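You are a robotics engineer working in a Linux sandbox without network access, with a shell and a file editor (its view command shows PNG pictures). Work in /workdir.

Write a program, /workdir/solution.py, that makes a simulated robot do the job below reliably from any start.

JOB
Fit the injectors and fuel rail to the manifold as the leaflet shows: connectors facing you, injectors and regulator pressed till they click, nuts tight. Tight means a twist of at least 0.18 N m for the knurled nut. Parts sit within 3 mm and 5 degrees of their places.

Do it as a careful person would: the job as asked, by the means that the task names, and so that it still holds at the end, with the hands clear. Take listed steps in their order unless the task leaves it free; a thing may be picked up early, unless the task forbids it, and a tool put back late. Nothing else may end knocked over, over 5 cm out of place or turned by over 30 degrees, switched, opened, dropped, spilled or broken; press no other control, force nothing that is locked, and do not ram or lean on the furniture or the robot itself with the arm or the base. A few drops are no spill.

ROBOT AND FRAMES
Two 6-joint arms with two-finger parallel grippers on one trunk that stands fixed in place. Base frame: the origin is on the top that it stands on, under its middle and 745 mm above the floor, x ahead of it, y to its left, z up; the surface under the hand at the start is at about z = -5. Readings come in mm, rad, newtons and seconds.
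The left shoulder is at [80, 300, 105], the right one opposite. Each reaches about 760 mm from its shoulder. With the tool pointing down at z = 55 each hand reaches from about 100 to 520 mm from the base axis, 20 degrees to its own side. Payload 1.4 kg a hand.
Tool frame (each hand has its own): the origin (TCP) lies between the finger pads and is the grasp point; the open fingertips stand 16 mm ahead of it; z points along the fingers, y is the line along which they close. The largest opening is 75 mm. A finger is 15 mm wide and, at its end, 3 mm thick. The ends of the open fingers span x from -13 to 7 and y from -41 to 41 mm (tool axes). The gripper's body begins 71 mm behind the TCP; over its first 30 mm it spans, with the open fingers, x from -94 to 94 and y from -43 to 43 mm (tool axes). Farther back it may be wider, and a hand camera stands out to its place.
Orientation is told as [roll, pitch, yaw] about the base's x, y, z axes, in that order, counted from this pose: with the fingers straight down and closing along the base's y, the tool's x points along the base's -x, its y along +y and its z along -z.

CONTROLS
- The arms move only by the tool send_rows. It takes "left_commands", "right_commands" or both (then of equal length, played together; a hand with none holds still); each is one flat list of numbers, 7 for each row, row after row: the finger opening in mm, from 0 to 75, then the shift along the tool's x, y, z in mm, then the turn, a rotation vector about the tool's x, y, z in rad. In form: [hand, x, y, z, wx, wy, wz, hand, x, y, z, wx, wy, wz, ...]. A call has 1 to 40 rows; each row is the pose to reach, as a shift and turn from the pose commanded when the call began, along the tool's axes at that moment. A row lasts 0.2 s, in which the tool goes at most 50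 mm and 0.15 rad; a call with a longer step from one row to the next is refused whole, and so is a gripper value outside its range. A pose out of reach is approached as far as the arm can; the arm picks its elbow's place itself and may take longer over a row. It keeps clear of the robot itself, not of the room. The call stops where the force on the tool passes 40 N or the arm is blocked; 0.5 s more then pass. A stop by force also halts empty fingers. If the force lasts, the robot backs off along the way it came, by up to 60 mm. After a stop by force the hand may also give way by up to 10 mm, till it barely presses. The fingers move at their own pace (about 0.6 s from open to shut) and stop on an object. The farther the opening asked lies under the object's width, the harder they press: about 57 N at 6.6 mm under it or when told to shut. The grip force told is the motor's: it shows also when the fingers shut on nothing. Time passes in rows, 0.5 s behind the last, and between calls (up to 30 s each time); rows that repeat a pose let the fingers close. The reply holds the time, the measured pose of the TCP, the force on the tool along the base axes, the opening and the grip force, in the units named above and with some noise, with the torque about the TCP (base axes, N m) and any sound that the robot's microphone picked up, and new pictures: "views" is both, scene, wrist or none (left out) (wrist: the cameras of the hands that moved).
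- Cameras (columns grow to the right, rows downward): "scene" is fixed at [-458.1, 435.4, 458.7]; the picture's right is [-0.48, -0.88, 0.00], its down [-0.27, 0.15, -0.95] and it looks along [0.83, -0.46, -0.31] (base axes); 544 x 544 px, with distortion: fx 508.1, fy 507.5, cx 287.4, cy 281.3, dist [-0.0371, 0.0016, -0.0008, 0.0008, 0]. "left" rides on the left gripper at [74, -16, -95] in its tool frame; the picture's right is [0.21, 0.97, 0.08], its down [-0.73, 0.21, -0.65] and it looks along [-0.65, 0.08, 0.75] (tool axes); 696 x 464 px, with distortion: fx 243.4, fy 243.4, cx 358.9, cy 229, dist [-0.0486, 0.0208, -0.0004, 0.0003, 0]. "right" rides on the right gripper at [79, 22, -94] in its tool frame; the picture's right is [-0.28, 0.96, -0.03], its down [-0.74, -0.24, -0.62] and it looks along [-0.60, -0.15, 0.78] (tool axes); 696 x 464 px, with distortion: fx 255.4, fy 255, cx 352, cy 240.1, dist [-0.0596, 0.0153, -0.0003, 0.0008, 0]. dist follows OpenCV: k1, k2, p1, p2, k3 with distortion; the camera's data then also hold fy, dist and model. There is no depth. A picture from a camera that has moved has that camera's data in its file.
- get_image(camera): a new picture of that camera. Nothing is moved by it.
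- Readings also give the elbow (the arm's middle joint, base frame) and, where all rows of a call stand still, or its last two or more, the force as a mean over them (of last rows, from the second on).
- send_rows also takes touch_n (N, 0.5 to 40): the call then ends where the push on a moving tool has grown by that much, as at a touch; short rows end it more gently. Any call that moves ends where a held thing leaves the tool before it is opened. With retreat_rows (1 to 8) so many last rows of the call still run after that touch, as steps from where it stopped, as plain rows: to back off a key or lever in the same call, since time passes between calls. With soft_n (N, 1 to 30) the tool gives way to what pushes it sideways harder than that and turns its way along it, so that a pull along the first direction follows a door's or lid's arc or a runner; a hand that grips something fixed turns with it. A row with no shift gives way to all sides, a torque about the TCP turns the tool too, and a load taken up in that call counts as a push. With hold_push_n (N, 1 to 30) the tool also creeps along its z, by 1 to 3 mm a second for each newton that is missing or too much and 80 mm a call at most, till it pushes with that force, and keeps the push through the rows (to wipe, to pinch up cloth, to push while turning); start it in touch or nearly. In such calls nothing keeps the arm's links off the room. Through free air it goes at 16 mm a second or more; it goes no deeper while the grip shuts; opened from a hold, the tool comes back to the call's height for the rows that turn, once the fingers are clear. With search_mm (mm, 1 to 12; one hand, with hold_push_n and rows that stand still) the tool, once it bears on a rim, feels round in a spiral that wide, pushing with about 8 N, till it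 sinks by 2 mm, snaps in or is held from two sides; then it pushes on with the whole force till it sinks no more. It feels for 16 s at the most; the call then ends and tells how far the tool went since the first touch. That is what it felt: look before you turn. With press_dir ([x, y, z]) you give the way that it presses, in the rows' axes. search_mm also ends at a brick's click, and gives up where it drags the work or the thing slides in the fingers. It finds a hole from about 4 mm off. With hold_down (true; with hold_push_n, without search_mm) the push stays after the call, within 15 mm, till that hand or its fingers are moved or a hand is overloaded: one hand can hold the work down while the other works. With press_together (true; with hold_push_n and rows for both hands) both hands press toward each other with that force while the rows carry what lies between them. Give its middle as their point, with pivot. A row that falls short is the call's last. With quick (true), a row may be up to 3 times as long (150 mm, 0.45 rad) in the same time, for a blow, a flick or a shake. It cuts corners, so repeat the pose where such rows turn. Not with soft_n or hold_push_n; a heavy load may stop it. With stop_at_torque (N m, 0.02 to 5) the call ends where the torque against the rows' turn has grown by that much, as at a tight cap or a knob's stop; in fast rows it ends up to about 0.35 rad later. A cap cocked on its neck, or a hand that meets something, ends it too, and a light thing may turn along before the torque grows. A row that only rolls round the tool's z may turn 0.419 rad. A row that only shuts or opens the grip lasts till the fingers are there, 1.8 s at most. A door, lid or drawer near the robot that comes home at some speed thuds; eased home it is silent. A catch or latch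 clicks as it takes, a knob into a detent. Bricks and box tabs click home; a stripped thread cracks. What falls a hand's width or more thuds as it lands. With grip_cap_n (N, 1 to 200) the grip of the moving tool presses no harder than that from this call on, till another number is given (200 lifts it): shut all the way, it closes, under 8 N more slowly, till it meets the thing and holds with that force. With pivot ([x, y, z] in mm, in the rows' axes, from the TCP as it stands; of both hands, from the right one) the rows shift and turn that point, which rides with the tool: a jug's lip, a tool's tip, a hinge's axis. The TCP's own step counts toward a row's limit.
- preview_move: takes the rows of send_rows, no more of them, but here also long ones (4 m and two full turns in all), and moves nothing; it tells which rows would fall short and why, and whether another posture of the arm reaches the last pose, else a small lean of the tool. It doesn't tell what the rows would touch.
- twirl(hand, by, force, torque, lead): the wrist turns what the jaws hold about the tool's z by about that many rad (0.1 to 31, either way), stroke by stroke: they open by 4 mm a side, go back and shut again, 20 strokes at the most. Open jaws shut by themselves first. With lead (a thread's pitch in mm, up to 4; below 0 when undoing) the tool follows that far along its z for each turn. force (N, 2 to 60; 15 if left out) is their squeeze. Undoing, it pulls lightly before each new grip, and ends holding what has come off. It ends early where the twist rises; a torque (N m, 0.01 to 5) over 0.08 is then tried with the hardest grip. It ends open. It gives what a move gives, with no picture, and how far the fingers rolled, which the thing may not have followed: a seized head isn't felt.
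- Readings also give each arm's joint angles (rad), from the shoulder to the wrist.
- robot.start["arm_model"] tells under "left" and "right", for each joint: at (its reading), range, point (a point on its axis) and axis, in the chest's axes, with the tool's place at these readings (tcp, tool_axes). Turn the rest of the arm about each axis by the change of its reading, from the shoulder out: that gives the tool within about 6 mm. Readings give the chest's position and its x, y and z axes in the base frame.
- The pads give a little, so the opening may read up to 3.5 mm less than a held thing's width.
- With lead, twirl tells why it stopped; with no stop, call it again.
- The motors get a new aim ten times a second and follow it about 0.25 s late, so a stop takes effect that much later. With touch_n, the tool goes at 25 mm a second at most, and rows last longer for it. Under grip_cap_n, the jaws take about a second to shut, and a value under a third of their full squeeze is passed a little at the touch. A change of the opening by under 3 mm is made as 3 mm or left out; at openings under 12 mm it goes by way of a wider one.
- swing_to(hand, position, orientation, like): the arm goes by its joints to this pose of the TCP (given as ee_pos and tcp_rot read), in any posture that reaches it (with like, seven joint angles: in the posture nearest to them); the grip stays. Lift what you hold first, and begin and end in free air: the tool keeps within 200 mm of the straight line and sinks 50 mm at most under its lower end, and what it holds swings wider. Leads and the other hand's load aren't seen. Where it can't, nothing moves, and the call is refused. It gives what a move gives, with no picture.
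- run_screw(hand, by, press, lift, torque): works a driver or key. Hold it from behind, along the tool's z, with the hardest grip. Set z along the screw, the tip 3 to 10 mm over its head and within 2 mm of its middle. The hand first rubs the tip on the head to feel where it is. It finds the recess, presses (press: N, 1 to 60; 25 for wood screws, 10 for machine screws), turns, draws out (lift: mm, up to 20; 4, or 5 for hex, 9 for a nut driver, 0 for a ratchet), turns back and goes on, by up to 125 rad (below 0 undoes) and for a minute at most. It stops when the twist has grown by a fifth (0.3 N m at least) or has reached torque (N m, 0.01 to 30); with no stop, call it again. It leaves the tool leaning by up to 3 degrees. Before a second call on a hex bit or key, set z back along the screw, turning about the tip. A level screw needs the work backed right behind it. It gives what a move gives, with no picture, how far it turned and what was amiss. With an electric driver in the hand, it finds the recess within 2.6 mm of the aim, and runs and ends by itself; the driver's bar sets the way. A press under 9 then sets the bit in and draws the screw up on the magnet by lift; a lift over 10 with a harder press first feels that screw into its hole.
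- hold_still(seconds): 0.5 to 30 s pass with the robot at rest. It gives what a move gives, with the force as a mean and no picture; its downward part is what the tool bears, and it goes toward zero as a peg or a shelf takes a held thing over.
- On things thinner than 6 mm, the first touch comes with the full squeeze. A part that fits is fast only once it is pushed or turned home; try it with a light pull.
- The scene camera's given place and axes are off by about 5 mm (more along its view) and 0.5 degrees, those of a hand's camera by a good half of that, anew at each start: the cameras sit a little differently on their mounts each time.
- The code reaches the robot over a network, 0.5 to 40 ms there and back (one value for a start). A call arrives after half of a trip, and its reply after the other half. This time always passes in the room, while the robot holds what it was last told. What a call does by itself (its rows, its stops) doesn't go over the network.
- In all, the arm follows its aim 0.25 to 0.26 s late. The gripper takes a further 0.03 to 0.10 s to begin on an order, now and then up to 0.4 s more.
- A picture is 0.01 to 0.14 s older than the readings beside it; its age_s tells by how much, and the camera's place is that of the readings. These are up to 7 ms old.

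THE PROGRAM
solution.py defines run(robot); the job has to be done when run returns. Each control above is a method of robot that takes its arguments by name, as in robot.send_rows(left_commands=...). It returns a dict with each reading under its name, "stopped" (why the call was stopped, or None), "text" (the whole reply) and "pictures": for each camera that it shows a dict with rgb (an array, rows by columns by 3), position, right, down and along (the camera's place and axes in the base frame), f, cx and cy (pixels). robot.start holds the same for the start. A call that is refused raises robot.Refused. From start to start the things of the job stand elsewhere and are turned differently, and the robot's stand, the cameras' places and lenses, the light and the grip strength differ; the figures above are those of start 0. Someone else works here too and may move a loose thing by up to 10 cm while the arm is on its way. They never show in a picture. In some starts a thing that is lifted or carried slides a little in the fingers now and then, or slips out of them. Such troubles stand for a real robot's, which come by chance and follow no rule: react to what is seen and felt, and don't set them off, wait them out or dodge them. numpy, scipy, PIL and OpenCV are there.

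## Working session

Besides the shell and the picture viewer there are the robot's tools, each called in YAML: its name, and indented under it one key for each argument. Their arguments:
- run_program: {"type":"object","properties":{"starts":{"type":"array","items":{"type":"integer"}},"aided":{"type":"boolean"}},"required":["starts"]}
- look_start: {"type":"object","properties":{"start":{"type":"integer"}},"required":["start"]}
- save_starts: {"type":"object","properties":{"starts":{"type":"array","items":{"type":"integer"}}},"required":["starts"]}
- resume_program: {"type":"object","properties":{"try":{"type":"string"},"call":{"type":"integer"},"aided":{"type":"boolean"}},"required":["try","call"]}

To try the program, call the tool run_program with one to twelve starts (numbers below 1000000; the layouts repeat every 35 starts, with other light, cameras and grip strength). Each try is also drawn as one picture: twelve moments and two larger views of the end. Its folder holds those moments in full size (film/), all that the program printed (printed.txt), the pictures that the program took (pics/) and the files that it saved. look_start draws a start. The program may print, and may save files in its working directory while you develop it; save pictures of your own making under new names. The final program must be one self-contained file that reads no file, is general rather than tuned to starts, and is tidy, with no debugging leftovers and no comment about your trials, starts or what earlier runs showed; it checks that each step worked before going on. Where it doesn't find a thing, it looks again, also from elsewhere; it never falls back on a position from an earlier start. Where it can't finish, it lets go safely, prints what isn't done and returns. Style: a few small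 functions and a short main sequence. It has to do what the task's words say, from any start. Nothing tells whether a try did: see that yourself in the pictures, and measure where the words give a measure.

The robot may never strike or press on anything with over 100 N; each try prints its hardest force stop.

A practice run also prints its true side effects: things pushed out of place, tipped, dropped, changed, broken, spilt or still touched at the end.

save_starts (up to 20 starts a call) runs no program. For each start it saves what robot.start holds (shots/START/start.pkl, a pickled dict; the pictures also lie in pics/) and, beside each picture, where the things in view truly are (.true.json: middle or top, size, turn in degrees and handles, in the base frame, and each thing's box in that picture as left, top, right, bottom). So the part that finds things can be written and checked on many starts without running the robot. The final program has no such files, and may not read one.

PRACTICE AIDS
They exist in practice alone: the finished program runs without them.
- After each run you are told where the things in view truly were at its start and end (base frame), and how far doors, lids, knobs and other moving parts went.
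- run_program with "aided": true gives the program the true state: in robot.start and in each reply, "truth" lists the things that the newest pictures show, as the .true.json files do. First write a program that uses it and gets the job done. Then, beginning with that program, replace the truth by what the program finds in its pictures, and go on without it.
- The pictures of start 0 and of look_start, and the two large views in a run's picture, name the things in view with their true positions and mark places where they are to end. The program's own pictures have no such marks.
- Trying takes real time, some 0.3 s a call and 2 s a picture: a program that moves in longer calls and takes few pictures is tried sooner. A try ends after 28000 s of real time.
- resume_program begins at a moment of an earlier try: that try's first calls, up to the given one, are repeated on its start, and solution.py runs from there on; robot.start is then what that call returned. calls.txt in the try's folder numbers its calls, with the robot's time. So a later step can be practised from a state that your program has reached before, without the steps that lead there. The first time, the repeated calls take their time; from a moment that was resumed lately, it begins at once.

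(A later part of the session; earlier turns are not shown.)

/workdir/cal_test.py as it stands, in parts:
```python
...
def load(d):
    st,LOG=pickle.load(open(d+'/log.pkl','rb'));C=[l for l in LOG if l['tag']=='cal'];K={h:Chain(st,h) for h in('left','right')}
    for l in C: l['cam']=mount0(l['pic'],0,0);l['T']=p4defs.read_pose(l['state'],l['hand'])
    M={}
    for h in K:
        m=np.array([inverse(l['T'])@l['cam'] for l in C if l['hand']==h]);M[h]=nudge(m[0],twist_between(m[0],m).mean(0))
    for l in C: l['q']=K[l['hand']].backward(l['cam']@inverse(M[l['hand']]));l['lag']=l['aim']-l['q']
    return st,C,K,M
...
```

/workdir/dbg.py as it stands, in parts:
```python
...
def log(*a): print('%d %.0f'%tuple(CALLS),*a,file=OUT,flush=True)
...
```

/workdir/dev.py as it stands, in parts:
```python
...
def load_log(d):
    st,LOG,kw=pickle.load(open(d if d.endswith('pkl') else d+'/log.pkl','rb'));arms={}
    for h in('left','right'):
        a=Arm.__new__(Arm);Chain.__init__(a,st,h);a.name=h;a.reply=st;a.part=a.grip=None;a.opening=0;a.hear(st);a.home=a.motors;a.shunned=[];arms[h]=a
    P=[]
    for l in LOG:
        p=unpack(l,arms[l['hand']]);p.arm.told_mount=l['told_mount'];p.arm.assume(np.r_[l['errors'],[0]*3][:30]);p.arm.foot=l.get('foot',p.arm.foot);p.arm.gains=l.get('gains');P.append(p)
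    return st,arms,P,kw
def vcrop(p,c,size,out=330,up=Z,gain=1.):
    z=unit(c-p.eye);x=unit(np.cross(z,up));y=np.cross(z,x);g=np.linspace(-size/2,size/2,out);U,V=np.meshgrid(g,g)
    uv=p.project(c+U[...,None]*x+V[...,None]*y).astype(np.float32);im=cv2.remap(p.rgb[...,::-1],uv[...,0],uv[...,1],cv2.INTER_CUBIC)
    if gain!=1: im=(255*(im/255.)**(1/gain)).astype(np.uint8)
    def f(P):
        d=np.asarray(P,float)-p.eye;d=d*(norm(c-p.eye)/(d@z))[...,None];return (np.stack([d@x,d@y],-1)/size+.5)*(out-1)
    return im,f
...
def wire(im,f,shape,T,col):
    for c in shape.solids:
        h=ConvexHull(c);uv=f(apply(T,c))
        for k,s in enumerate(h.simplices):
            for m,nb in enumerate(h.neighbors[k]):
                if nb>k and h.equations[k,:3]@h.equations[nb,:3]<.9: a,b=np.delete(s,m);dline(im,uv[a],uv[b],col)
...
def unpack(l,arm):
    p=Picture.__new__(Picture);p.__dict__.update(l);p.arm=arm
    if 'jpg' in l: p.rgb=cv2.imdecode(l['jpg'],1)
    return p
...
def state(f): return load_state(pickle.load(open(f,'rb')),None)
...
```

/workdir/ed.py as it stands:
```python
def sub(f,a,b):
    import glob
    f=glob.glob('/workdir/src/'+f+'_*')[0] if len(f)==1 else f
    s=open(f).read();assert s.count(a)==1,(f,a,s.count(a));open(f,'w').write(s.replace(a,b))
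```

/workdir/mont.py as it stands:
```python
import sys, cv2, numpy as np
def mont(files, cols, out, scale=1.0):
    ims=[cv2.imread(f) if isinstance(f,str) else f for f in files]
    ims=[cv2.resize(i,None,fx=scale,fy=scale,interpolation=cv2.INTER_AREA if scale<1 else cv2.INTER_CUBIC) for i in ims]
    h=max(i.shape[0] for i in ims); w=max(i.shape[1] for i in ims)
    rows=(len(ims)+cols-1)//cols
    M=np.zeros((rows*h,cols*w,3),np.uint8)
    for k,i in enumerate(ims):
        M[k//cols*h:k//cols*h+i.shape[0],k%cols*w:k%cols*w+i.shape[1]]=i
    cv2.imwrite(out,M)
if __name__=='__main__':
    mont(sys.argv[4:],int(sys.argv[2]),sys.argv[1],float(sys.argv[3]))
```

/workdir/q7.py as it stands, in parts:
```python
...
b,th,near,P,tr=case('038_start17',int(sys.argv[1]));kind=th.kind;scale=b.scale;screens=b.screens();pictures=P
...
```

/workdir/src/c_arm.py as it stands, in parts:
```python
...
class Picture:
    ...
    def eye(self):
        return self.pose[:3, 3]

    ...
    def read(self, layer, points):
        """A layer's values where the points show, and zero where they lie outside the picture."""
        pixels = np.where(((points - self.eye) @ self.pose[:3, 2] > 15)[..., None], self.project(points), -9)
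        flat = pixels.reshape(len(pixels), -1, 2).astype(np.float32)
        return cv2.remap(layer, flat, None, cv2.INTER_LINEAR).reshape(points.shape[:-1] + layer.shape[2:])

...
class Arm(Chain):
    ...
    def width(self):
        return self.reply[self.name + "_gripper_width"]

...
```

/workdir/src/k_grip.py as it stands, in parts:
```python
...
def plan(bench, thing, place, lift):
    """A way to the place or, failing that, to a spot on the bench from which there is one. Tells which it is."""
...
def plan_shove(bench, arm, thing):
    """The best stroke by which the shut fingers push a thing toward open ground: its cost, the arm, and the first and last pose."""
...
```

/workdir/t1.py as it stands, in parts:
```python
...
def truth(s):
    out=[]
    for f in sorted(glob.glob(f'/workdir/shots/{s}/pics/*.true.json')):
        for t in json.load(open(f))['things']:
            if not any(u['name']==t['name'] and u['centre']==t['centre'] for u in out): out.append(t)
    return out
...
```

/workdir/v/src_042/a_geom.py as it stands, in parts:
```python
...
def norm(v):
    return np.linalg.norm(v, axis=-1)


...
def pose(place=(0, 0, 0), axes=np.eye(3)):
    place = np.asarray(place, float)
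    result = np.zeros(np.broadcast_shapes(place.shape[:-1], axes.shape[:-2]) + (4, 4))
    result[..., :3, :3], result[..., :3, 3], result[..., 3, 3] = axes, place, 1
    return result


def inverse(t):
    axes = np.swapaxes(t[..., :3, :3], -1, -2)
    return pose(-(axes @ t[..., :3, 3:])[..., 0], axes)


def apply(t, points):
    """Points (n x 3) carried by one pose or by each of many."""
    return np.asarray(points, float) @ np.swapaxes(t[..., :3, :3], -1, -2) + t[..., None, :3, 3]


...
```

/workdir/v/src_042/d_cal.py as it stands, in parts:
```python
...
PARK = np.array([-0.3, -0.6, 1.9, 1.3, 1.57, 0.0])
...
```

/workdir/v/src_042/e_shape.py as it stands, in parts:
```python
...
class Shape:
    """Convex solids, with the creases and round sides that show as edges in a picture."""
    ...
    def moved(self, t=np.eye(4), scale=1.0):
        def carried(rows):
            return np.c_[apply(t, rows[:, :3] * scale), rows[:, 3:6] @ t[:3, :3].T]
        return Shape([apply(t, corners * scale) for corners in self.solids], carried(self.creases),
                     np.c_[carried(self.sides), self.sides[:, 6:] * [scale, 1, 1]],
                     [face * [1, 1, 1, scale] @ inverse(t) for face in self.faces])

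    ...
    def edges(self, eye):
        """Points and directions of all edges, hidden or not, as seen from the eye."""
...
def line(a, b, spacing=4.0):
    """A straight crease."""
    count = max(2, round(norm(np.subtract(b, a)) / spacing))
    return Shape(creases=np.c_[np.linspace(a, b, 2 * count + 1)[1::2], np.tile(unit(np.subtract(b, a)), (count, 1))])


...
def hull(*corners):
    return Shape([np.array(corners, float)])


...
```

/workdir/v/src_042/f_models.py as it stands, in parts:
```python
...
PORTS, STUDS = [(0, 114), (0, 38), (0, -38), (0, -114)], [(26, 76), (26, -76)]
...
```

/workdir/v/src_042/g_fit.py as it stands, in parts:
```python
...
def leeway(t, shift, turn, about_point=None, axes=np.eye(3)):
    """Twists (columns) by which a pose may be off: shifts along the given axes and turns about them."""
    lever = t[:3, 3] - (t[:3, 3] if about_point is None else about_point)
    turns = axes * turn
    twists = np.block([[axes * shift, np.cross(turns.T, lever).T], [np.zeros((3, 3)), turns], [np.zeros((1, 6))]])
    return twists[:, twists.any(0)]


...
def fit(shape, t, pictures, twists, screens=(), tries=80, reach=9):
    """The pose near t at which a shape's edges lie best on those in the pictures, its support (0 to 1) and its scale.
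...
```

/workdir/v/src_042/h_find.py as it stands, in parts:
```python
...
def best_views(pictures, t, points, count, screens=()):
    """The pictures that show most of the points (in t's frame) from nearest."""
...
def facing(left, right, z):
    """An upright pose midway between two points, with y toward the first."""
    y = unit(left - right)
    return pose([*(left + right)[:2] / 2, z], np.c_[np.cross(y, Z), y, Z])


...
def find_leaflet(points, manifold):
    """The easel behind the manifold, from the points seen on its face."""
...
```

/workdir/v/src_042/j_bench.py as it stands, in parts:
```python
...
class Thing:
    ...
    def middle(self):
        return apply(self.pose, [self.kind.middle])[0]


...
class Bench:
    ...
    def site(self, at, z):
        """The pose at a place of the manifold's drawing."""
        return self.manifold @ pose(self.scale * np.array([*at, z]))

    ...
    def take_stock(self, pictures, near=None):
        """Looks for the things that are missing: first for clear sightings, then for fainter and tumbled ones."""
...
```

View /workdir/v/a.png

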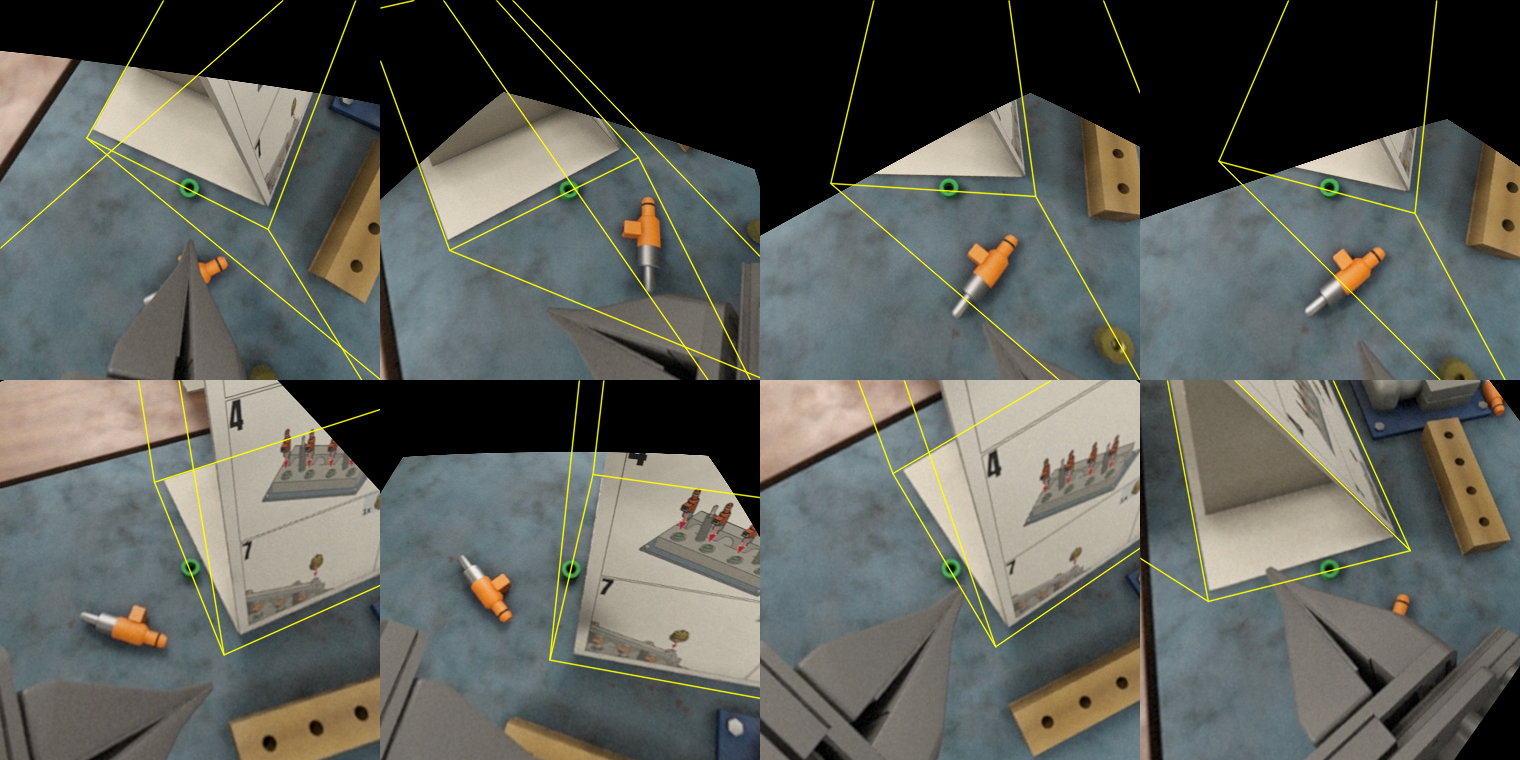

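```bash
cd /workdir; sed -n 1,90p src/h_find.py; sed -n 215,300p src/h_find.py; cat src/g_fit.py
```

```text
# ---------------------------------------------------------------- finding things

def bench_grid(z, step=2.0, near=None, depth=(44, 740)):
    """Points at height z over the bench's whole width, or round one place."""
    x, y = (depth, (-640, 640)) if near is None else near[:2, None] + [-190, 191]
    return np.stack(np.meshgrid(np.arange(*x, step), np.arange(*y, step), [z], indexing="ij"), -1)[:, :, 0]


def plan_view(pictures, layer, points, steep=3):
    """The mean of a layer of the pictures at the points; views from close above count most."""
    total, weights = 0, 1e-9
    for picture in pictures:
        away = norm(points - picture.eye)
        weight = picture.read(picture.unhidden, points) * np.maximum((picture.eye[2] - points[..., 2]) / away, 0.05) ** steep * (250 / away) ** 2
        total, weights = total + weight * picture.read(layer(picture), points), weights + weight
    return (total / (weights + 0.01)).astype(np.float32)


def summits(values, points, count, apart=5):
    """The points at which the values have their highest local maxima."""
    tops = np.argwhere(values >= cv2.dilate(values, np.ones((2 * apart + 1,) * 2)))
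    tops = tops[np.argsort(-values[tuple(tops.T)])[:count]]
    return points[tuple(tops.T)]


def best_views(pictures, t, points, count, screens=()):
    """The pictures that show most of the points (in t's frame) from nearest."""
    points, merits = apply(t, points), []
    for picture in pictures:
        shown = picture.shows(points)
        for screen in screens:
            shown &= ~screen.hides(picture.eye, points)
        merits.append((shown / np.maximum(norm(points - picture.eye), 150)).sum())
    return [pictures[k] for k in np.argsort(merits)[::-1][:count] if merits[k] > 0]


def holes(pictures, z, count):
    """The places at height z that look most like dark holes in something light."""
    grid = bench_grid(z, depth=(0, 740))
    light = plan_view(pictures, lambda picture: picture.lab[..., 0].copy(), grid)
    depth = cv2.GaussianBlur(cv2.morphologyEx(light, cv2.MORPH_CLOSE, np.ones((1, 9))), (0, 0), 0.8)
    depth = np.minimum(depth, cv2.GaussianBlur(cv2.morphologyEx(light, cv2.MORPH_CLOSE, np.ones((9, 1))), (0, 0), 0.8))
    return summits(depth - cv2.GaussianBlur(light, (0, 0), 0.8), grid, count)


def facing(left, right, z):
    """An upright pose midway between two points, with y toward the first."""
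    y = unit(left - right)
    return pose([*(left + right)[:2] / 2, z], np.c_[np.cross(y, Z), y, Z])


def find_manifold(pictures):
    """The manifold's pose and the scale of all parts."""
    spots, guesses = holes(pictures, BLOCK_HEIGHT - 2, 40), []
    for left, right in itertools.permutations(spots, 2):
        for i, j in itertools.combinations(range(4), 2):
            scale = norm(left - right) / (PORTS[i][1] - PORTS[j][1])
            if abs(scale - 1) < 0.13 and unit(left - right)[1] > 0.3:
                t = facing(left, right, scale * BLOCK_HEIGHT) @ pose([0, -scale * (PORTS[i][1] + PORTS[j][1]) / 2, 0])
                miss = norm(apply(t, np.c_[PORTS, [0] * 4] * scale)[:, None, :2] - spots[:, :2]).min(1)
                guesses.append((np.minimum(miss, 6).sum(), t, scale))
    found = []
    for _, t, scale in sorted(guesses, key=lambda guess: guess[0]):
        if len(found) < 25 and all(abs(t - other).max() > 5 and support < 0.39 for other, support, _ in found):
            views = best_views(pictures, t, np.c_[PORTS, [0] * 4], 8)
            twists = np.c_[leeway(t, [2, 2, 1.5], [0.002, 0.002, 0.015]), [0, 0, 0, 0, 0, 0, 0.015]]
            t, support, growth = fit(MANIFOLD.moved(scale=scale), t, views, twists, tries=40)
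            found.append((t, support, scale * growth))
    return max(found, key=lambda one: one[1], default=(None, 0, 1))


def balance_colours(arms, pictures, manifold, scale):
    """Sets each camera's gains so that the block's top looks a middle grey."""
    spots = apply(manifold, scale * np.array([[x, y, 0] for x in (-15, 5, 33) for y in (-140, -100, -55, 0, 55, 100, 140)]))
    for arm in arms:
        seen = [p.read(p.rgb, spots[p.shows(spots) & (unit(p.eye - spots)[:, 2] > 0.5)].reshape(1, -1, 3))[0]
                for p in pictures if p.arm is arm and (p.shows(spots) & (unit(p.eye - spots)[:, 2] > 0.5)).any()]
        arm.gains = np.float32(155 / np.median(np.vstack(seen), axis=0))


def robust_fit(terms, values, scales):
    """Linear coefficients that heed the values less the farther they lie off, and how much each was heeded."""
    trust = np.ones(len(values))
    for scale in np.geomspace(*scales, 20):
        coefficients = np.linalg.lstsq(terms * trust[:, None], values * trust, rcond=None)[0]
        trust = 1 / (1 + ((values - terms @ coefficients) / scale) ** 2)
    return coefficients, trust

        middles = tried[likeness.argmax(0), np.arange(len(middles))]
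    return (middles @ pose(-kind.middle))[likeness.max(0) > max(0.7 * likeness.max(), 0.3)]


def tinted_spots(kind, pictures, solid, tumbled, near):
    """Places outside the known things where the kind's tint stands out, the likeliest first."""
    levels = {tuple(np.percentile(apply(rest, kind.inside)[:, 2], [20, 50, 80]).round()) for rest in kind.rests}
    spots, size = [], kind.radius / 2 if tumbled else kind.girth
    for heights in [(z - 6, z + 6) for z in range(10, 115, 13)] if tumbled else levels:
        grid = bench_grid(np.mean(heights), 4.0, near, (-52, 780))
        share = np.prod([tint_at(pictures, kind.tint, grid * [1, 1, 0] + z * Z, steep=2) for z in heights], axis=0)
        gaps = solid.gap(grid, kind.radius + 9)
        share = np.float32(share ** (1 / len(heights)) * (gaps > 5))
        share = cv2.GaussianBlur(share, (0, 0), size / 7) - 0.6 * cv2.GaussianBlur(share, (0, 0), size / 2.5)
        if tumbled and heights[0] > 10:
            share *= 0.6 * np.sqrt(ramp(np.minimum(gaps, grid[..., 2]), kind.radius + 9, 13))
        spots += list(summits(share, np.dstack([grid, share]), 40, 3))
    spots.sort(key=lambda spot: -spot[3])
    return [spot[:3] for k, spot in enumerate(spots)
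            if spot[3] > max(0.04, 0.2 * spots[0][3]) and all(norm(spot - other) > 9 for other in spots[:k])]


def merit(kind, t, support, pictures):
    """About 1 for a true sighting, and under 0.6 for a false one."""
    return support / kind.support * (min(1, kind.likeness(t[None], pictures)[0] / 0.55) if kind.tint else 1)


def room_under(kind, t, solid):
    """How far a thing at a pose is from touching the bench or the solid; negative where it lies in them."""
    points = apply(t, kind.skin)
    return min(points[:, 2].min(), solid.gap(points, 10).min())


def right_way_round(kind, t, support, pictures, screens, tumbled):
    """Of a fitted pose and those that look much like it, the best. Returns its merit and the pose."""
    fits = [(t, 1.06 * support)] + [fit(kind.shape, t @ other, pictures, kind.leeway(t @ other, 2, tumbled), screens, 24, 8)[:2]
                                    for other in kind.lookalikes]
    if len(fits) > 1:
        spots, solid, errors = apply(t @ kind.lookalikes, kind.outmost).reshape(-1, 3), sum(screens, Shape()), []
        for picture in pictures:
            shown = picture.shows(spots) & ~solid.hides(picture.eye, spots)
            covered = [kind.coloured.moved(t).hides(picture.eye, 2 * spots - picture.eye) for t, _ in fits]
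            errors.append((abs(tint_at([picture], kind.tint, spots[None]) - covered) * shown).mean(1))
        marks = [support - 0.12 * ramp(room_under(kind, t, solid), -2, -5) for t, support in fits]
        t, support = fits[np.argmax(marks - 0.7 * np.mean(errors, axis=0))]
    return merit(kind, t, support, pictures), t


def sighting(kind, spot, pictures, screens, tumbled, rng):
    """The merit and the pose of the best fit near a spot that neither floats nor lies in or behind something else."""
    solid, fits = sum(screens, Shape()), [(0, None, 0)]
    for _ in range(3):
        for t in guess_poses(kind, spot, pictures, tumbled, rng):
            t, support, _ = fit(kind.shape, t, pictures, kind.leeway(t, 2.5, tumbled), screens, 24, 6)
            if -5 < room_under(kind, t, solid) < 5 and len(best_views(pictures, t, [kind.middle], 2, screens)) == 2:
                fits.append((merit(kind, t, support, pictures), t, support))
        worth, t, support = max(fits, key=lambda one: one[0])
        if not 0.3 < worth < 0.9:
            break
        spot = apply(t, [kind.middle])[0]
    if worth > 0.45:
        worth, t = right_way_round(kind, t, support, pictures, screens, tumbled)
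        singly = [merit(kind, *fit(kind.shape, t, [p], leeway(t, 1.2, 0), screens, 16, 5)[:2], [p]) for p in pictures]
        log('     joint', kind.name, apply(t, [kind.middle])[0].round(), '%.2f %.2f' % (worth, np.median(singly)))  # DBG
        worth = max(worth, 0.8 * np.median(singly))
    return worth, t


def sightings(kind, pictures, screens, known, least, tumbled, near):
    """Poses of the things of a kind, beyond the known ones, that have the least merit."""
    found, rng, tried = [], np.random.default_rng(int(100 * least)), 0
    for spot in tinted_spots(kind, pictures, sum(screens, Shape()), tumbled, near):
        twins = sum((kind.shape.moved(t) for t in known + found), Shape())
        if len(known + found) == kind.count or tried == (12 if tumbled else 20):
            break
        views = [p for p in pictures if not (tumbled and twins.hides(p.eye, 3 * spot[None] - 2 * p.eye)[0])]
        views = best_views(views, pose(spot), 12 * circle(4), 7, screens)
        if twins.gap(spot, 6) > 5 and len(views) > 1:
            worth, t = sighting(kind, spot, views, screens + [twins], tumbled, rng)
            tried += 1
            if worth > least and twins.gap(apply(t, [kind.middle])[0], 7) > 6:
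                found.append(t)
    return found


def find_rail(kind, pictures, scale, screens):


# ---------------------------------------------------------------- fitting shapes to pictures

def leeway(t, shift, turn, about_point=None, axes=np.eye(3)):
    """Twists (columns) by which a pose may be off: shifts along the given axes and turns about them."""
    lever = t[:3, 3] - (t[:3, 3] if about_point is None else about_point)
    turns = axes * turn
    twists = np.block([[axes * shift, np.cross(turns.T, lever).T], [np.zeros((3, 3)), turns], [np.zeros((1, 6))]])
    return twists[:, twists.any(0)]


def outline(shape, t, picture, screens=()):
    """The edges that a picture should show of a shape: points, pixels, normals and weights."""
    eye = apply(np.linalg.inv(t), [picture.eye])[0]
    points, ways = shape.edges(eye)
    world = apply(t, points)
    shown = np.flatnonzero(picture.shows(world))
    shown = shown[~shape.hides(eye, points[shown])]
    for screen in screens:
        shown = shown[~screen.hides(picture.eye, world[shown])]
    pixels = picture.project(world[shown])
    along = picture.project(world[shown] + 0.2 * ways[shown] @ t[:3, :3].T) - pixels
    return world[shown], pixels, unit(along[:, ::-1] * [1, -1]), np.minimum(1, 5 * norm(along))


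def edge_peaks(picture, pixels, normals, steps):
    """At each step along each normal: how clear an edge lies there, and exactly where."""
    across = pixels[:, None] + np.r_[steps[0] - 1, steps[0] - 0.5, steps, steps[-1] + 0.5, steps[-1] + 1][:, None] * normals[:, None]
    a, b = (picture.sample(across + side * normals[:, None, ::-1] * [1, -1]) for side in (-0.8, 0.8))
    change = norm((a + b)[:, 2:] - (a + b)[:, :-2]) / 2
    before, peak, after = change[:, :-2], change[:, 1:-1], change[:, 2:]
    clear = np.maximum(peak - 0.6 * norm(a - b)[:, 2:-2], 0) * (peak > before) * (peak >= after)
    exact = steps + np.clip((after - before) / (4 * np.maximum(2 * peak - before - after, 1e-6)), -0.25, 0.25)
    return clear ** 2 / (clear ** 2 + 2.5 ** 2) * (0.6 + 0.4 * clear / (clear + 10)), exact


def edge_pass(shape, t, pictures, twists, screens, guesses, reach, blurs):
    """Moves guesses (multiples of the twists) to where edges agree. Returns the best, its support and its firmness."""
    steps, rows = np.arange(-2 * int(reach), 2 * int(reach) + 1) / 2, []
    for picture in pictures:
        points, pixels, normals, weights = outline(shape, t, picture, screens)
        if len(points) > 8:
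            slope = ((picture.project(points[:, None] + 0.1 * np.eye(3)) - pixels[:, None]) * normals[:, None]).sum(-1) / 0.1
            lever = points - t[:3, 3]
            rows.append((np.c_[slope, np.cross(lever, slope), (lever * slope).sum(1)] @ twists,
                         weights / np.sqrt(1 + weights.sum() / 40), *edge_peaks(picture, pixels, normals, steps)))
    if not rows:
        return guesses[0], 0.0, np.eye(twists.shape[1])
    slopes, weights, clear, exact = map(np.concatenate, zip(*rows))
    size, lines, centre = twists.shape[1], np.arange(len(slopes)), guesses[0]
    squares = (slopes[:, :, None] * slopes[:, None]).reshape(len(slopes), -1)
    for blur in blurs:
        kernel = np.exp(-((steps[:, None] - steps) / blur) ** 2 / 2)
        found = clear @ kernel
        target = (clear * exact) @ kernel / (found + 1e-6)
        found[:, [0, -1]] = 0
        for _ in range(4):
            index = np.clip(np.rint(2 * ((guesses - centre) @ slopes.T - steps[0])), 0, len(steps) - 1).astype(int)
            near = found[lines, index]
            trust = weights * near / (near + 0.3) / (0.25 + 0.25 * blur ** 2)
            firmness = (trust @ squares).reshape(-1, size, size) + np.eye(size)
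            guesses = centre + np.linalg.solve(firmness, ((trust * target[lines, index]) @ slopes - centre)[..., None])[..., 0]
        support = np.minimum(near, 1) @ weights
        order = np.argsort(0.3 * (guesses ** 2).sum(1) - support)[:len(guesses) // 2 + 1]
        guesses = guesses[order]
    return guesses[0], support[order[0]] / weights.sum(), firmness[order[0]]


def fit(shape, t, pictures, twists, screens=(), tries=80, reach=9):
    """The pose near t at which a shape's edges lie best on those in the pictures, its support (0 to 1) and its scale.

    A seventh row of the twists lets the scale change.
    """
    x = np.zeros(twists.shape[1])
    passes = [(tries, reach, np.geomspace(reach / 3, 0.9, 6)), (tries // 8, 4, (1.3, 1.0, 0.8)), (0, 3, (0.8, 0.7))]
    for count, reach, blurs in passes[tries == 0:]:
        guesses = x + np.random.default_rng(0).normal(size=(count + 1, len(x))) * (np.arange(count + 1) > 0)[:, None] * (1 if count == tries else 0.2)
        change = twists @ x
        x, support, _ = edge_pass(shape.moved(scale=1 + change[6]) if change[6] else shape, nudge(t, change[:6]), pictures,
                                  twists, screens, guesses, reach, blurs)
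    change = twists @ x
    return nudge(t, change[:6]), support, 1 + change[6]
```

```bash
cd /workdir; python3 - <<'E'
import pickle,glob
for f in sorted(glob.glob('runs/04[23]*/truth.pkl'))[:14]:
    s,T=pickle.load(open(f,'rb'))
    print(f[5:16],'%.2f'%s,[{k:v for k,v in t.items() if k in('centre','size','yaw','foot_top_z')} for t in T if 'leaf' in t['name'] and abs(t['centre'][1])<400])
E
sed -n 1,45p src/e_shape.py; sed -n 72,119p src/e_shape.py
```

```text
042_start15 0.97 [{'centre': [629.0, -50.0, 133.0], 'size': [452.0, 207.0, 285.0], 'yaw': -84.0, 'foot_top_z': [-10.0, 276.0]}]
042_start16 1.07 [{'centre': [698.0, -195.0, 130.0], 'size': [417.0, 191.0, 264.0], 'yaw': -80.0, 'foot_top_z': [-2.0, 262.0]}]
042_start17 0.98 [{'centre': [638.0, -150.0, 127.0], 'size': [412.0, 189.0, 260.0], 'yaw': -97.0, 'foot_top_z': [-3.0, 257.0]}]
042_start37 1.04 [{'centre': [655.0, -86.0, 127.0], 'size': [411.0, 188.0, 260.0], 'yaw': -82.0, 'foot_top_z': [-3.0, 257.0]}]
042_start40 1.07 [{'centre': [650.0, 45.0, 133.0], 'size': [443.0, 203.0, 280.0], 'yaw': -96.0, 'foot_top_z': [-7.0, 273.0]}]
042_start42 0.94 [{'centre': [668.0, -12.0, 127.0], 'size': [413.0, 190.0, 261.0], 'yaw': -78.0, 'foot_top_z': [-4.0, 257.0]}]
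042_start48 1.08 [{'centre': [655.0, -119.0, 132.0], 'size': [420.0, 193.0, 265.0], 'yaw': -89.0, 'foot_top_z': [0.0, 265.0]}]
042_start55 1.04 [{'centre': [641.0, -211.0, 136.0], 'size': [453.0, 208.0, 286.0], 'yaw': -88.0, 'foot_top_z': [-7.0, 279.0]}]
042_start56 0.93 [{'centre': [658.0, -55.0, 116.0], 'size': [393.0, 180.0, 248.0], 'yaw': -103.0, 'foot_top_z': [-8.0, 240.0]}]
042_start57 1.02 [{'centre': [585.0, -130.0, 127.0], 'size': [427.0, 196.0, 270.0], 'yaw': -102.0, 'foot_top_z': [-8.0, 262.0]}]
043_start35 1.05 [{'centre': [670.0, -68.0, 118.0], 'size': [391.0, 179.0, 247.0], 'yaw': -76.0, 'foot_top_z': [-5.0, 242.0]}]
043_start36 1.04 [{'centre': [632.0, 56.0, 127.0], 'size': [415.0, 190.0, 262.0], 'yaw': -81.0, 'foot_top_z': [-4.0, 258.0]}]
043_start38 0.96 [{'centre': [640.0, -39.0, 134.0], 'size': [440.0, 202.0, 278.0], 'yaw': -93.0, 'foot_top_z': [-5.0, 273.0]}]
043_start39 0.94 [{'centre': [632.0, 1.0, 131.0], 'size': [444.0, 204.0, 281.0], 'yaw': -78.0, 'foot_top_z': [-9.0, 272.0]}]


# ---------------------------------------------------------------- shapes

class Shape:
    """Convex solids, with the creases and round sides that show as edges in a picture."""

    def __init__(self, solids=(), creases=(), sides=(), faces=None):
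        self.solids = list(solids)                      # the corners of each
        self.faces = faces or [np.unique(ConvexHull(corners).equations.round(5), axis=0) for corners in self.solids]
        self.creases = np.reshape(creases, (-1, 6))     # point, direction
        self.sides = np.reshape(sides, (-1, 9))         # point on the axis, axis, radius, slope, left or right

    def __add__(self, other):
        return Shape(self.solids + other.solids, np.vstack([self.creases, other.creases]),
                     np.vstack([self.sides, other.sides]), self.faces + other.faces)

    def moved(self, t=np.eye(4), scale=1.0):
        def carried(rows):
            return np.c_[apply(t, rows[:, :3] * scale), rows[:, 3:6] @ t[:3, :3].T]
        return Shape([apply(t, corners * scale) for corners in self.solids], carried(self.creases),
                     np.c_[carried(self.sides), self.sides[:, 6:] * [scale, 1, 1]],
                     [face * [1, 1, 1, scale] @ inverse(t) for face in self.faces])

    def distance(self, points):
        """How far points lie outside the shape (negative inside)."""
        return np.min([(points @ face[:, :3].T + face[:, 3]).max(-1) for face in self.faces], axis=0)

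    def bounds(self):
        return np.array([[corners.min(0), corners.max(0)] for corners in self.solids]).reshape(-1, 2, 3)

    def gap(self, points, most):
        """The distance, as far as it is under the given one."""
        flat = points.reshape(-1, 3)
        gaps = np.full(len(flat), float(most))
        if len(flat):
            for k in np.flatnonzero(((self.bounds[:, 0] - most < flat.max(0)) & (self.bounds[:, 1] + most > flat.min(0))).all(1)):
                near = np.arange(len(flat))
                for axis, (low, high) in enumerate(self.bounds[k].T):
                    near = near[abs(flat[near, axis] - (low + high) / 2) < (high - low) / 2 + most]
                for some in np.array_split(near, 1 + len(near) // 50000):
                    gaps[some] = np.minimum(gaps[some], (flat[some] @ self.faces[k][:, :3].T + self.faces[k][:, 3]).max(-1))
        return gaps.reshape(points.shape[:-1])

                tip, a, b = triangle[np.argsort(counts)]
                points.append(np.linspace(tip, np.linspace(a, b, counts.min()), counts.max()).reshape(-1, 3))
        points = np.vstack(self.solids + points)
        points = points[self.distance(points) > -0.5]
        return points[np.unique(np.round(points / spacing), axis=0, return_index=True)[1]]


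def circle(count):
    angle = (np.arange(count) + 0.5) * 2 * np.pi / count
    return np.c_[np.cos(angle), np.sin(angle), np.zeros(count)]


def ring(radius, z, at=(0, 0)):
    """A circular crease."""
    out = circle(4 * int(3 + radius / 2))
    return Shape(creases=np.c_[out * radius + [*at, z], np.cross(Z, out)])


def line(a, b, spacing=4.0):
    """A straight crease."""
    count = max(2, round(norm(np.subtract(b, a)) / spacing))
    return Shape(creases=np.c_[np.linspace(a, b, 2 * count + 1)[1::2], np.tile(unit(np.subtract(b, a)), (count, 1))])


def rod(radius, z0, z1, at=(0, 0), top=None, rims=(True, True)):
    """An upright cylinder, or a cone if the top has another radius."""
    top = radius if top is None else top
    count = max(2, int(min(abs(z1 - z0) / 2, 8 + abs(z1 - z0) / 8)))
    sides = [[*at, z0 + (z1 - z0) * f, *Z, radius + (top - radius) * f, (top - radius) / (z1 - z0), hand]
             for f in (np.arange(count) + 0.5) / count for hand in (-1, 1)]
    shape = Shape([np.vstack([circle(20) * radius + [*at, z0], circle(20) * top + [*at, z1]])], sides=sides)
    return sum((ring(r, z, at) for r, z, shows in zip((radius, top), (z0, z1), rims) if shows), shape)


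def box(low, high, spacing=4.0):
    corners = np.array(list(itertools.product(*zip(low, high))), float)
    return sum((line(a, b, spacing) for a, b in itertools.combinations(corners, 2) if (a != b).sum() == 1), Shape([corners]))


def hull(*corners):
    return Shape([np.array(corners, float)])


def beam(x0, x1, y0, y1, z0, z1, radius):
    """A bar along y with rounded corners."""
    rods = [rod(radius, -y1, -y0, (x, z), rims=(0, 0)).moved(pose(axes=about(X, np.pi / 2)))
            for x in (x0 + radius, x1 - radius) for z in (z0 + radius, z1 - radius)]
    return Shape([np.vstack([r.solids[0] for r in rods])], sides=np.vstack([r.sides for r in rods]))
```

```bash
cd /workdir; cat > l2.py <<'E'
from dev import *
FACE=sum((line(a,b,8) for a,b in itertools.pairwise([[0,-210,2],[0,210,2],[152,210,265],[152,-210,265],[0,-210,2]])),Shape())
ims=[]
for d in sorted(glob.glob('runs/0[34]*/log.pkl'))[::-1]:
    d=d[:-8]
    if not os.path.exists(d+'/truth.pkl'): continue
    T=[t for t in pickle.load(open(d+'/truth.pkl','rb'))[1] if 'leaf' in t['name'] and abs(t['centre'][1])<400]
    st,arms,P,kw=load_log(d);b=state(sorted(glob.glob(d+'/s/*_state.pkl'))[0])
    if not T or not b.fixed[1].solids: print(d,'none');continue
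    c=b.fixed[1].solids[0];left,right=c[4]+6*b.manifold[:3,0],c[0]+6*b.manifold[:3,0]
    t0,s=facing(left,right,0),(norm(left-right)-30)/420
    tw=np.c_[leeway(t0,[1.5,8,.5],[0,0,.004]),[0]*6+[.035]];t1=time.time()
    V=best_views(P,t0,FACE.creases[:,:3],14)
    t,su,g=fit(FACE.moved(scale=s),t0,V,tw,[b.fixed[0]],200,22)
    print(d[5:],T[0]['size'][0],'init %.0f fit %.1f'%(s*420-T[0]['size'][0],s*g*420-T[0]['size'][0]),'%.2f'%su,(inverse(t0)@t)[:3,3],t[:2,3]+T[0]['size'][1]/2*t[:2,0]-T[0]['centre'][:2],'slope %.3f'%(norm((c[2]-c[0])[:2])/295),'%.1f'%(time.time()-t1))
E
python3 l2.py | head -44
```

```text
043_start50 452.0 init 5 fit 0.6 0.60 [ 3.06 -3.62  1.87] [-3.25  0.97] slope 0.581 0.3
043_start49 435.0 init -3 fit -8.4 0.60 [3.01 1.45 2.5 ] [-1.99  4.84] slope 0.577 0.2
043_start46 407.0 init 6 fit -8.4 0.58 [2.85 5.39 0.68] [-4.11  3.49] slope 0.581 0.2
043_start44 421.0 init 3 fit 2.0 0.55 [ 2.98 -0.53  1.99] [-1.42 -0.2 ] slope 0.580 0.2
043_start43 454.0 init 7 fit -10.3 0.58 [ 2.68 -3.34  1.85] [-5.42  4.19] slope 0.578 0.2
043_start41 451.0 init -3 fit -18.0 0.57 [ 3.01 -5.07  2.58] [-1.44  1.54] slope 0.579 0.2
043_start39 444.0 init -1 fit 1.6 0.70 [ 2.2  -5.79  1.01] [-2.59  0.61] slope 0.578 0.2
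043_start38 440.0 init -2 fit -8.5 0.63 [ 3.27 -0.89  2.04] [-0.31  6.02] slope 0.579 0.2
043_start36 415.0 init 0 fit -8.7 0.58 [1.83 5.07 0.7 ] [-1.24  4.17] slope 0.574 0.2
043_start35 391.0 init 1 fit -9.2 0.61 [ 2.91 -9.89  1.79] [-1.7  -5.77] slope 0.580 0.2
042_start57 427.0 init 3 fit -8.3 0.64 [ 2.47 -7.18  1.58] [-3.4  -5.01] slope 0.577 0.2
042_start56 393.0 init 9 fit 0.3 0.52 [ 3.48  4.76 -0.02] [-0.47  0.07] slope 0.592 0.2
042_start55 453.0 init -7 fit -8.4 0.65 [8.69 2.52 8.38] [2.14 3.93] slope 0.581 0.2
042_start48 420.0 init 4 fit 2.1 0.66 [1.81 0.81 1.49] [-1.56  1.15] slope 0.579 0.2
042_start42 413.0 init 2 fit 1.0 0.65 [ 2.78 -0.62  1.09] [-1.33 -0.74] slope 0.577 0.3
042_start40 443.0 init 4 fit -0.3 0.63 [ 2.62 -5.6   2.2 ] [-3.67 -0.86] slope 0.580 0.2
042_start37 411.0 init 5 fit -7.5 0.55 [8.02 2.34 5.71] [2.27 7.92] slope 0.579 0.2
042_start17 412.0 init 3 fit -5.5 0.54 [2.73 2.74 2.88] [-2.05  4.85] slope 0.582 0.2
042_start16 417.0 init -2 fit -14.8 0.49 [ 8.86 -0.79  5.01] [-0.81 -7.27] slope 0.578 0.2
042_start15 452.0 init 5 fit -9.0 0.59 [3.43 1.75 1.63] [-2.62  5.71] slope 0.578 0.2
038_start24 397.0 init 12 fit 2.3 0.64 [ 1.95 -7.22  1.1 ] [-2.12 -0.68] slope 0.579 0.2
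038_start23 398.0 init 13 fit -6.5 0.55 [ 2.75 -1.83  1.66] [-2.06  4.62] slope 0.583 0.2
038_start2 411.0 init 2 fit -6.8 0.60 [2.94 2.62 1.02] [-2.94  5.88] slope 0.586 0.2
038_start17 412.0 init 3 fit -8.3 0.55 [3.07 2.17 1.5 ] [-2.4   4.29] slope 0.585 0.3
038_start16 417.0 init -1 fit -13.4 0.48 [ 9.72 -1.23  4.53] [-0.26 -7.35] slope 0.575 0.3
038_start15 452.0 init 1 fit -9.0 0.61 [3.58 2.55 2.11] [-3.77  5.03] slope 0.580 0.2
038_start14 435.0 init 1 fit -6.9 0.61 [ 7.27 -1.11  7.29] [2.79 2.68] slope 0.577 0.2
038_start10 451.0 init 7 fit 1.8 0.51 [2.66 0.98 1.68] [-1.39  0.29] slope 0.576 0.2
038_start1 415.0 init 3 fit 0.9 0.61 [2.56 2.36 1.27] [-0.87  0.07] slope 0.580 0.2
037_start3 440.0 init 5 fit 0.9 0.67 [ 2.52 -3.55  1.6 ] [-2.04  0.91] slope 0.579 0.2
037_start22 427.0 init 8 fit 1.5 0.69 [ 2.58 -2.25  1.82] [-2.04  0.05] slope 0.578 0.2
037_start21 393.0 init 4 fit -8.4 0.52 [ 6.62 -0.31  5.6 ] [ 2.07 -4.79] slope 0.581 0.2
037_start20 453.0 init 3 fit -8.5 0.54 [3.07 6.52 1.46] [-1.97  3.6 ] slope 0.579 0.2
037_start19 429.0 init 4 fit 1.1 0.56 [ 2.57 -3.86  1.55] [-2.88 -3.06] slope 0.578 0.2
037_start17 412.0 init 3 fit -4.8 0.53 [2.46 3.53 2.85] [-2.62  4.28] slope 0.580 0.2
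037_start16 417.0 init -3 fit -13.1 0.47 [10.04 -3.26  3.96] [ 0.1  -6.23] slope 0.582 0.2
037_start15 452.0 init 1 fit -9.7 0.62 [3.64 2.56 1.93] [-3.59  5.76] slope 0.581 0.2
037_start14 435.0 init -4 fit -6.3 0.62 [7.83 2.06 7.38] [2.78 2.25] slope 0.580 0.2
037_start11 407.0 init 5 fit 0.9 0.57 [ 2.69 -0.61  0.62] [-3.38 -0.45] slope 0.576 0.2
035_start9 421.0 init 4 fit 0.9 0.60 [ 1.5  -0.64  1.42] [-1.04 -1.05] slope 0.573 0.2
035_start18 420.0 init 8 fit -7.8 0.55 [2.69 1.66 1.07] [-3.24 -5.18] slope 0.583 0.2
035_start14 435.0 init 2 fit -7.8 0.60 [7.94 2.27 7.61] [1.74 2.14] slope 0.580 0.2
034_start13 420.0 init -1 fit -7.5 0.54 [7.33 3.03 6.8 ] [2.97 6.43] slope 0.582 0.2
034_start12 389.0 init 8 fit -8.6 0.62 [2.6  2.54 0.69] [-2.4  -3.77] slope 0.582 0.3
```

```bash
cd /workdir; python3 - <<'E'
s=open('l2.py').read()
s=s.replace("FACE=sum((line(a,b,8) for a,b in itertools.pairwise([[0,-210,2],[0,210,2],[152,210,265],[152,-210,265],[0,-210,2]])),Shape())","FACE=sum((line([6,y,10],[130,y,225],6) for y in (-210,-201,201,210)),Shape())")
s=s.replace("leeway(t0,[1.5,8,.5],[0,0,.004])","leeway(t0,[.7,8,0],0)").replace("[0]*6+[.035]","[0]*6+[.025]")
s=s[:s.index("    print(d[5:],T[0]")]+"    ims.append([s*g*420-T[0]['size'][0],su,*(t[:2,3]+T[0]['size'][1]/2*t[:2,0]-T[0]['centre'][:2])@t[:2,:2]])\nprint(np.percentile(ims,[0,5,10,25,50,75,90,95,100],axis=0).T)\n"
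open('l2.py','w').write(s)
E
python3 l2.py | head -44
```

```text
[[ -0.46   0.05   0.37   0.7    1.09   1.57   1.8    2.06   2.3 ]
 [  0.37   0.43   0.44   0.48   0.54   0.57   0.59   0.63   0.65]
 [-12.28  -8.74  -6.79  -6.07  -5.23  -4.13  -3.45  -3.16  -2.63]
 [ -7.33  -4.22  -2.27  -1.05  -0.3    0.86   1.44   2.19   3.71]]
```

```bash
cd /workdir; cat > e.py <<'E'
from ed import sub
sub('f','''STAND_SIZES = {''','''# The leaflet stands like a tent with open sides. Its side edges and its panels' frames tell its width.
LEAFLET = sum([hull(*[[x, y, z] for x, z in board for y in (-214, 214)])
               for board in ([(-6, 0), (14, 0), (152, 273), (172, 273)], [(176, 0), (200, 0), (152, 273), (172, 273), (140, 230)],
                             [(0, 0), (196, 0), (0, 4), (196, 4)])]
              + [line([6, y, 10], [130, y, 225], 6) for y in (-210, -201, 201, 210)], Shape())
STAND_SIZES = {''')
sub('h','''def find_leaflet(points, manifold):
    """The easel behind the manifold, from the points seen on its face."""''','''def find_leaflet(pictures, points, manifold):
    """The leaflet behind the manifold, from the points seen on its face and then from its edges."""''')
sub('h','''    sides = np.percentile(points[trust > 0.5, 1], [0.3, 99.7]) + [-28, 28]
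    return hull(*[[face @ [y, z, 1] + behind, y, z] for y in sides for z, behind in ((0, -6), (0, 215), (295, -6), (295, 40))]).moved(frame)
''','''    left, right = apply(frame, [[face @ [y, 0, 1], y, 0] for y in np.percentile(points[trust > 0.5, 1], [99.7, 0.3]) + [12, -12]])
    t, shape = facing(left, right, 0), LEAFLET.moved(scale=norm(left - right) / 420)
    twists = np.c_[leeway(t, [0.7, 8, 0], 0), [0, 0, 0, 0, 0, 0, 0.025]]
    t, _, growth = fit(Shape(creases=shape.creases), t, best_views(pictures, t, shape.creases[:, :3], 14), twists, tries=200, reach=22)
    return shape.moved(t, growth)
''')
sub('j','find_leaflet(points, self.manifold)','find_leaflet(pictures, points, self.manifold)')
E
PYTHONPATH=. python3 e.py
python3 - <<'E'
s=open('l2.py').read().replace("V,tw,[b.fixed[0]],200","V,tw,[],200");open('l2.py','w').write(s)
E
python3 l2.py
cat > l3.py <<'E'
from dev import *
def releaf(b,d):
    st,arms,P,kw=load_log(d);c=b.fixed[1].solids[0];left,right=c[4]+6*b.manifold[:3,0],c[0]+6*b.manifold[:3,0]
    t,shape=facing(left,right,0),LEAFLET.moved(scale=(norm(left-right)-32)/420)
    twists = np.c_[leeway(t, [0.7, 8, 0], 0), [0, 0, 0, 0, 0, 0, 0.025]]
    t, _, growth = fit(Shape(creases=shape.creases), t, best_views(P, t, shape.creases[:, :3], 14), twists, tries=200, reach=22)
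    b.fixed[1]=shape.moved(t,growth);return t,growth*(norm(left-right)-32)/420
if __name__=='__main__':
    b=state('runs/043_start50/s/0471_state.pkl');releaf(b,'runs/043_start50')
    near,L=pickle.load(open('runs/043_start50/s/0499_search.pkl','rb'))
    P=[unpack(l,[a for a in b.arms if a.name==l['hand']][0]) for l in L]
    ims=[]
    for p in P:
        im,f=vcrop(p,np.array([600,171,65.]),450,380,up=Z+.01*X,gain=1.2);wire(im,f,b.fixed[1],np.eye(4),(0,255,255));ims.append(im)
    cv2.imwrite('v/a.png',np.hstack([ims[k] for k in(0,4,5,7)]))
    b.things=[t for t in b.things if t.middle[0]<570];b.take_stock(P,near)
    plan(b,b.things[-1],b.site(PORTS[3],0),22)
E
python3 l3.py | cut -c1-150
```

```text
[[ -0.46   0.05   0.37   0.7    1.09   1.57   1.8    2.06   2.3 ]
 [  0.37   0.43   0.44   0.48   0.54   0.57   0.59   0.63   0.65]
 [-12.28  -8.74  -6.79  -6.07  -5.23  -4.13  -3.45  -3.16  -2.64]
 [ -7.33  -4.22  -2.27  -1.05  -0.3    0.86   1.44   2.19   3.71]]
471 0      joint seal [581. 189.   4.] 0.96 1.20
471 0 stock rail[234. -54.  21.] seal[ 386. -180.   46.] seal[ 383. -106.   46.] seal[378. -32.  46.] injector stand[411. 120.  14.] regulator stand[ Traceback (most recent call last):
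  File "/workdir/l3.py", line 17, in <module>
    plan(b,b.things[-1],b.site(PORTS[3],0),22)
    ~~~~^^^^^^^^^^^^^^^^^^^^^^^^^^^^^^^^^^^^^^
  File "/workdir/src/k_grip.py", line 137, in plan
    raise Hemmed(f"no hand can take the {thing.kind.name}")
dev.Hemmed: no hand can take the seal
```

View /workdir/v/a.png

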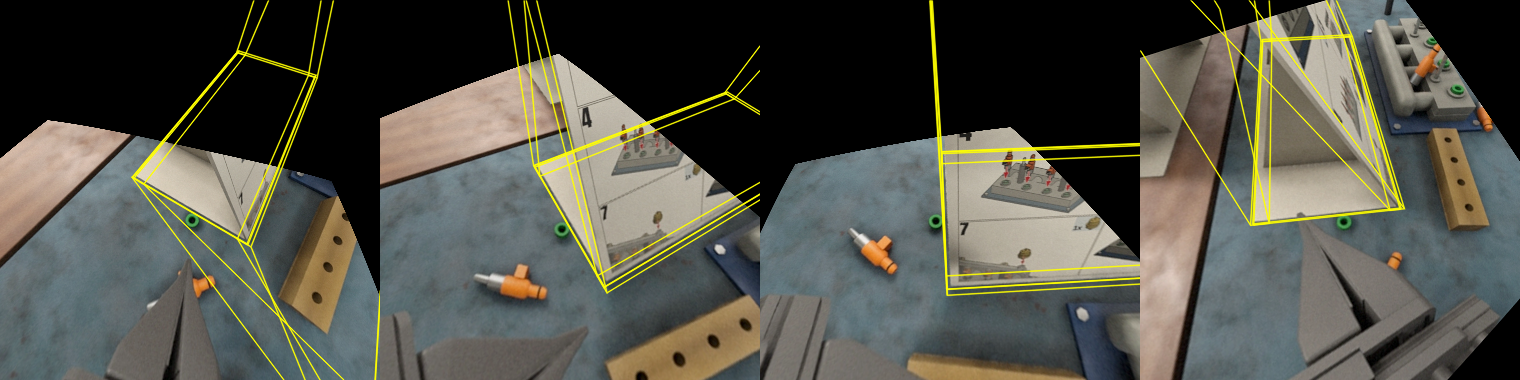

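```bash
cd /workdir; cat > e.py <<'E'
from ed import sub
s=open('src/f_models.py').read()
a=s.index('# The leaflet stands like');b=s.index('STAND_SIZES')
sub('f',s[a:b],'''# The leaflet's board, its foot and its props. Its side edges and the frames of its panels tell its width.
LEAFLET = sum([hull(*[[x, y, z] for x, z in section for y in (-side, side)])
               for side, section in [(213, [(-6, 0), (14, 0), (152, 273), (172, 273)]), (211, [(0, 0), (196, 0), (0, 4), (196, 4)]),
                                     (140, [(0, 0), (200, 0), (172, 273)])]]
              + [line([6, y, 10], [130, y, 225], 6) for y in (-210, -201, 201, 210)], Shape())
''')
E
PYTHONPATH=. python3 e.py; python3 l3.py 2>&1| tail -1| cut -c1-150
cat > l4.py <<'E'
from l3 import *
import dev
b=state('runs/043_start50/s/0471_state.pkl');t,s=releaf(b,'runs/043_start50')
th=b.things[-1]
for a in b.arms: a.aim=a.motors=PARK.copy()
for x in (0,40,80,120,160):
  for y in 11,25:
    th.pose=t@pose([x,210*s+y,0]);print(x,y,th.middle.round(),end=' ')
    try: plan(b,th,None,40)
    except Hemmed: c,arm,f,l=plan_shove(b,b.arms[0],th);print('hemmed',c,(l-f)[:3,3])
E
python3 l4.py | cut -c1-140
```

```text
dev.Hemmed: no hand can take the seal
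0 11 [496. 176.   4.] 471 0 plan seal [495.99 176.23   4.41] relay 0.92 left hold 0 pitch 15 [272.59 111.84   0.  ]
0 25 [495. 190.   4.] 471 0 plan seal [494.54 190.16   4.41] relay 0.03 left hold 0 pitch 0 [259.66 165.77   0.  ]
40 11 [536. 180.   4.] 471 0 plan seal [535.77 180.37   4.41] relay 1.60 left hold 0 pitch 22 [271.57 120.75   0.  ]
40 25 [534. 194.   4.] 471 0 plan seal [534.33 194.29   4.41] relay 0.41 left hold 0 pitch 7 [269.83 172.68   0.  ]
80 11 [576. 185.   4.] hemmed 14.651926985500339 [-54.52  -4.77   0.  ]
80 25 [574. 198.   4.] 471 0 plan seal [574.11 198.43   4.41] relay 4.22 left hold 0 pitch -45 [151.08  -7.27   0.  ]
120 11 [615. 189.   4.] 471 0 plan seal [615.35 188.64   4.41] relay 7.40 left hold 0 pitch 22 [293.66 122.33   0.  ]
120 25 [614. 203.   4.] 471 0 plan seal [613.9  202.56   4.41] relay 5.67 left hold 3 pitch 22 [181.96 175.     0.  ]
160 11 [655. 193.   4.] 471 0 plan seal [655.13 192.77   4.41] relay 11.05 left hold 1 pitch -38 [155.73 -30.59   0.  ]
160 25 [654. 207.   4.] 471 0 plan seal [653.68 206.7    4.41] relay 2.60 left hold 0 pitch -38 [154.9  -12.08   0.  ]
```

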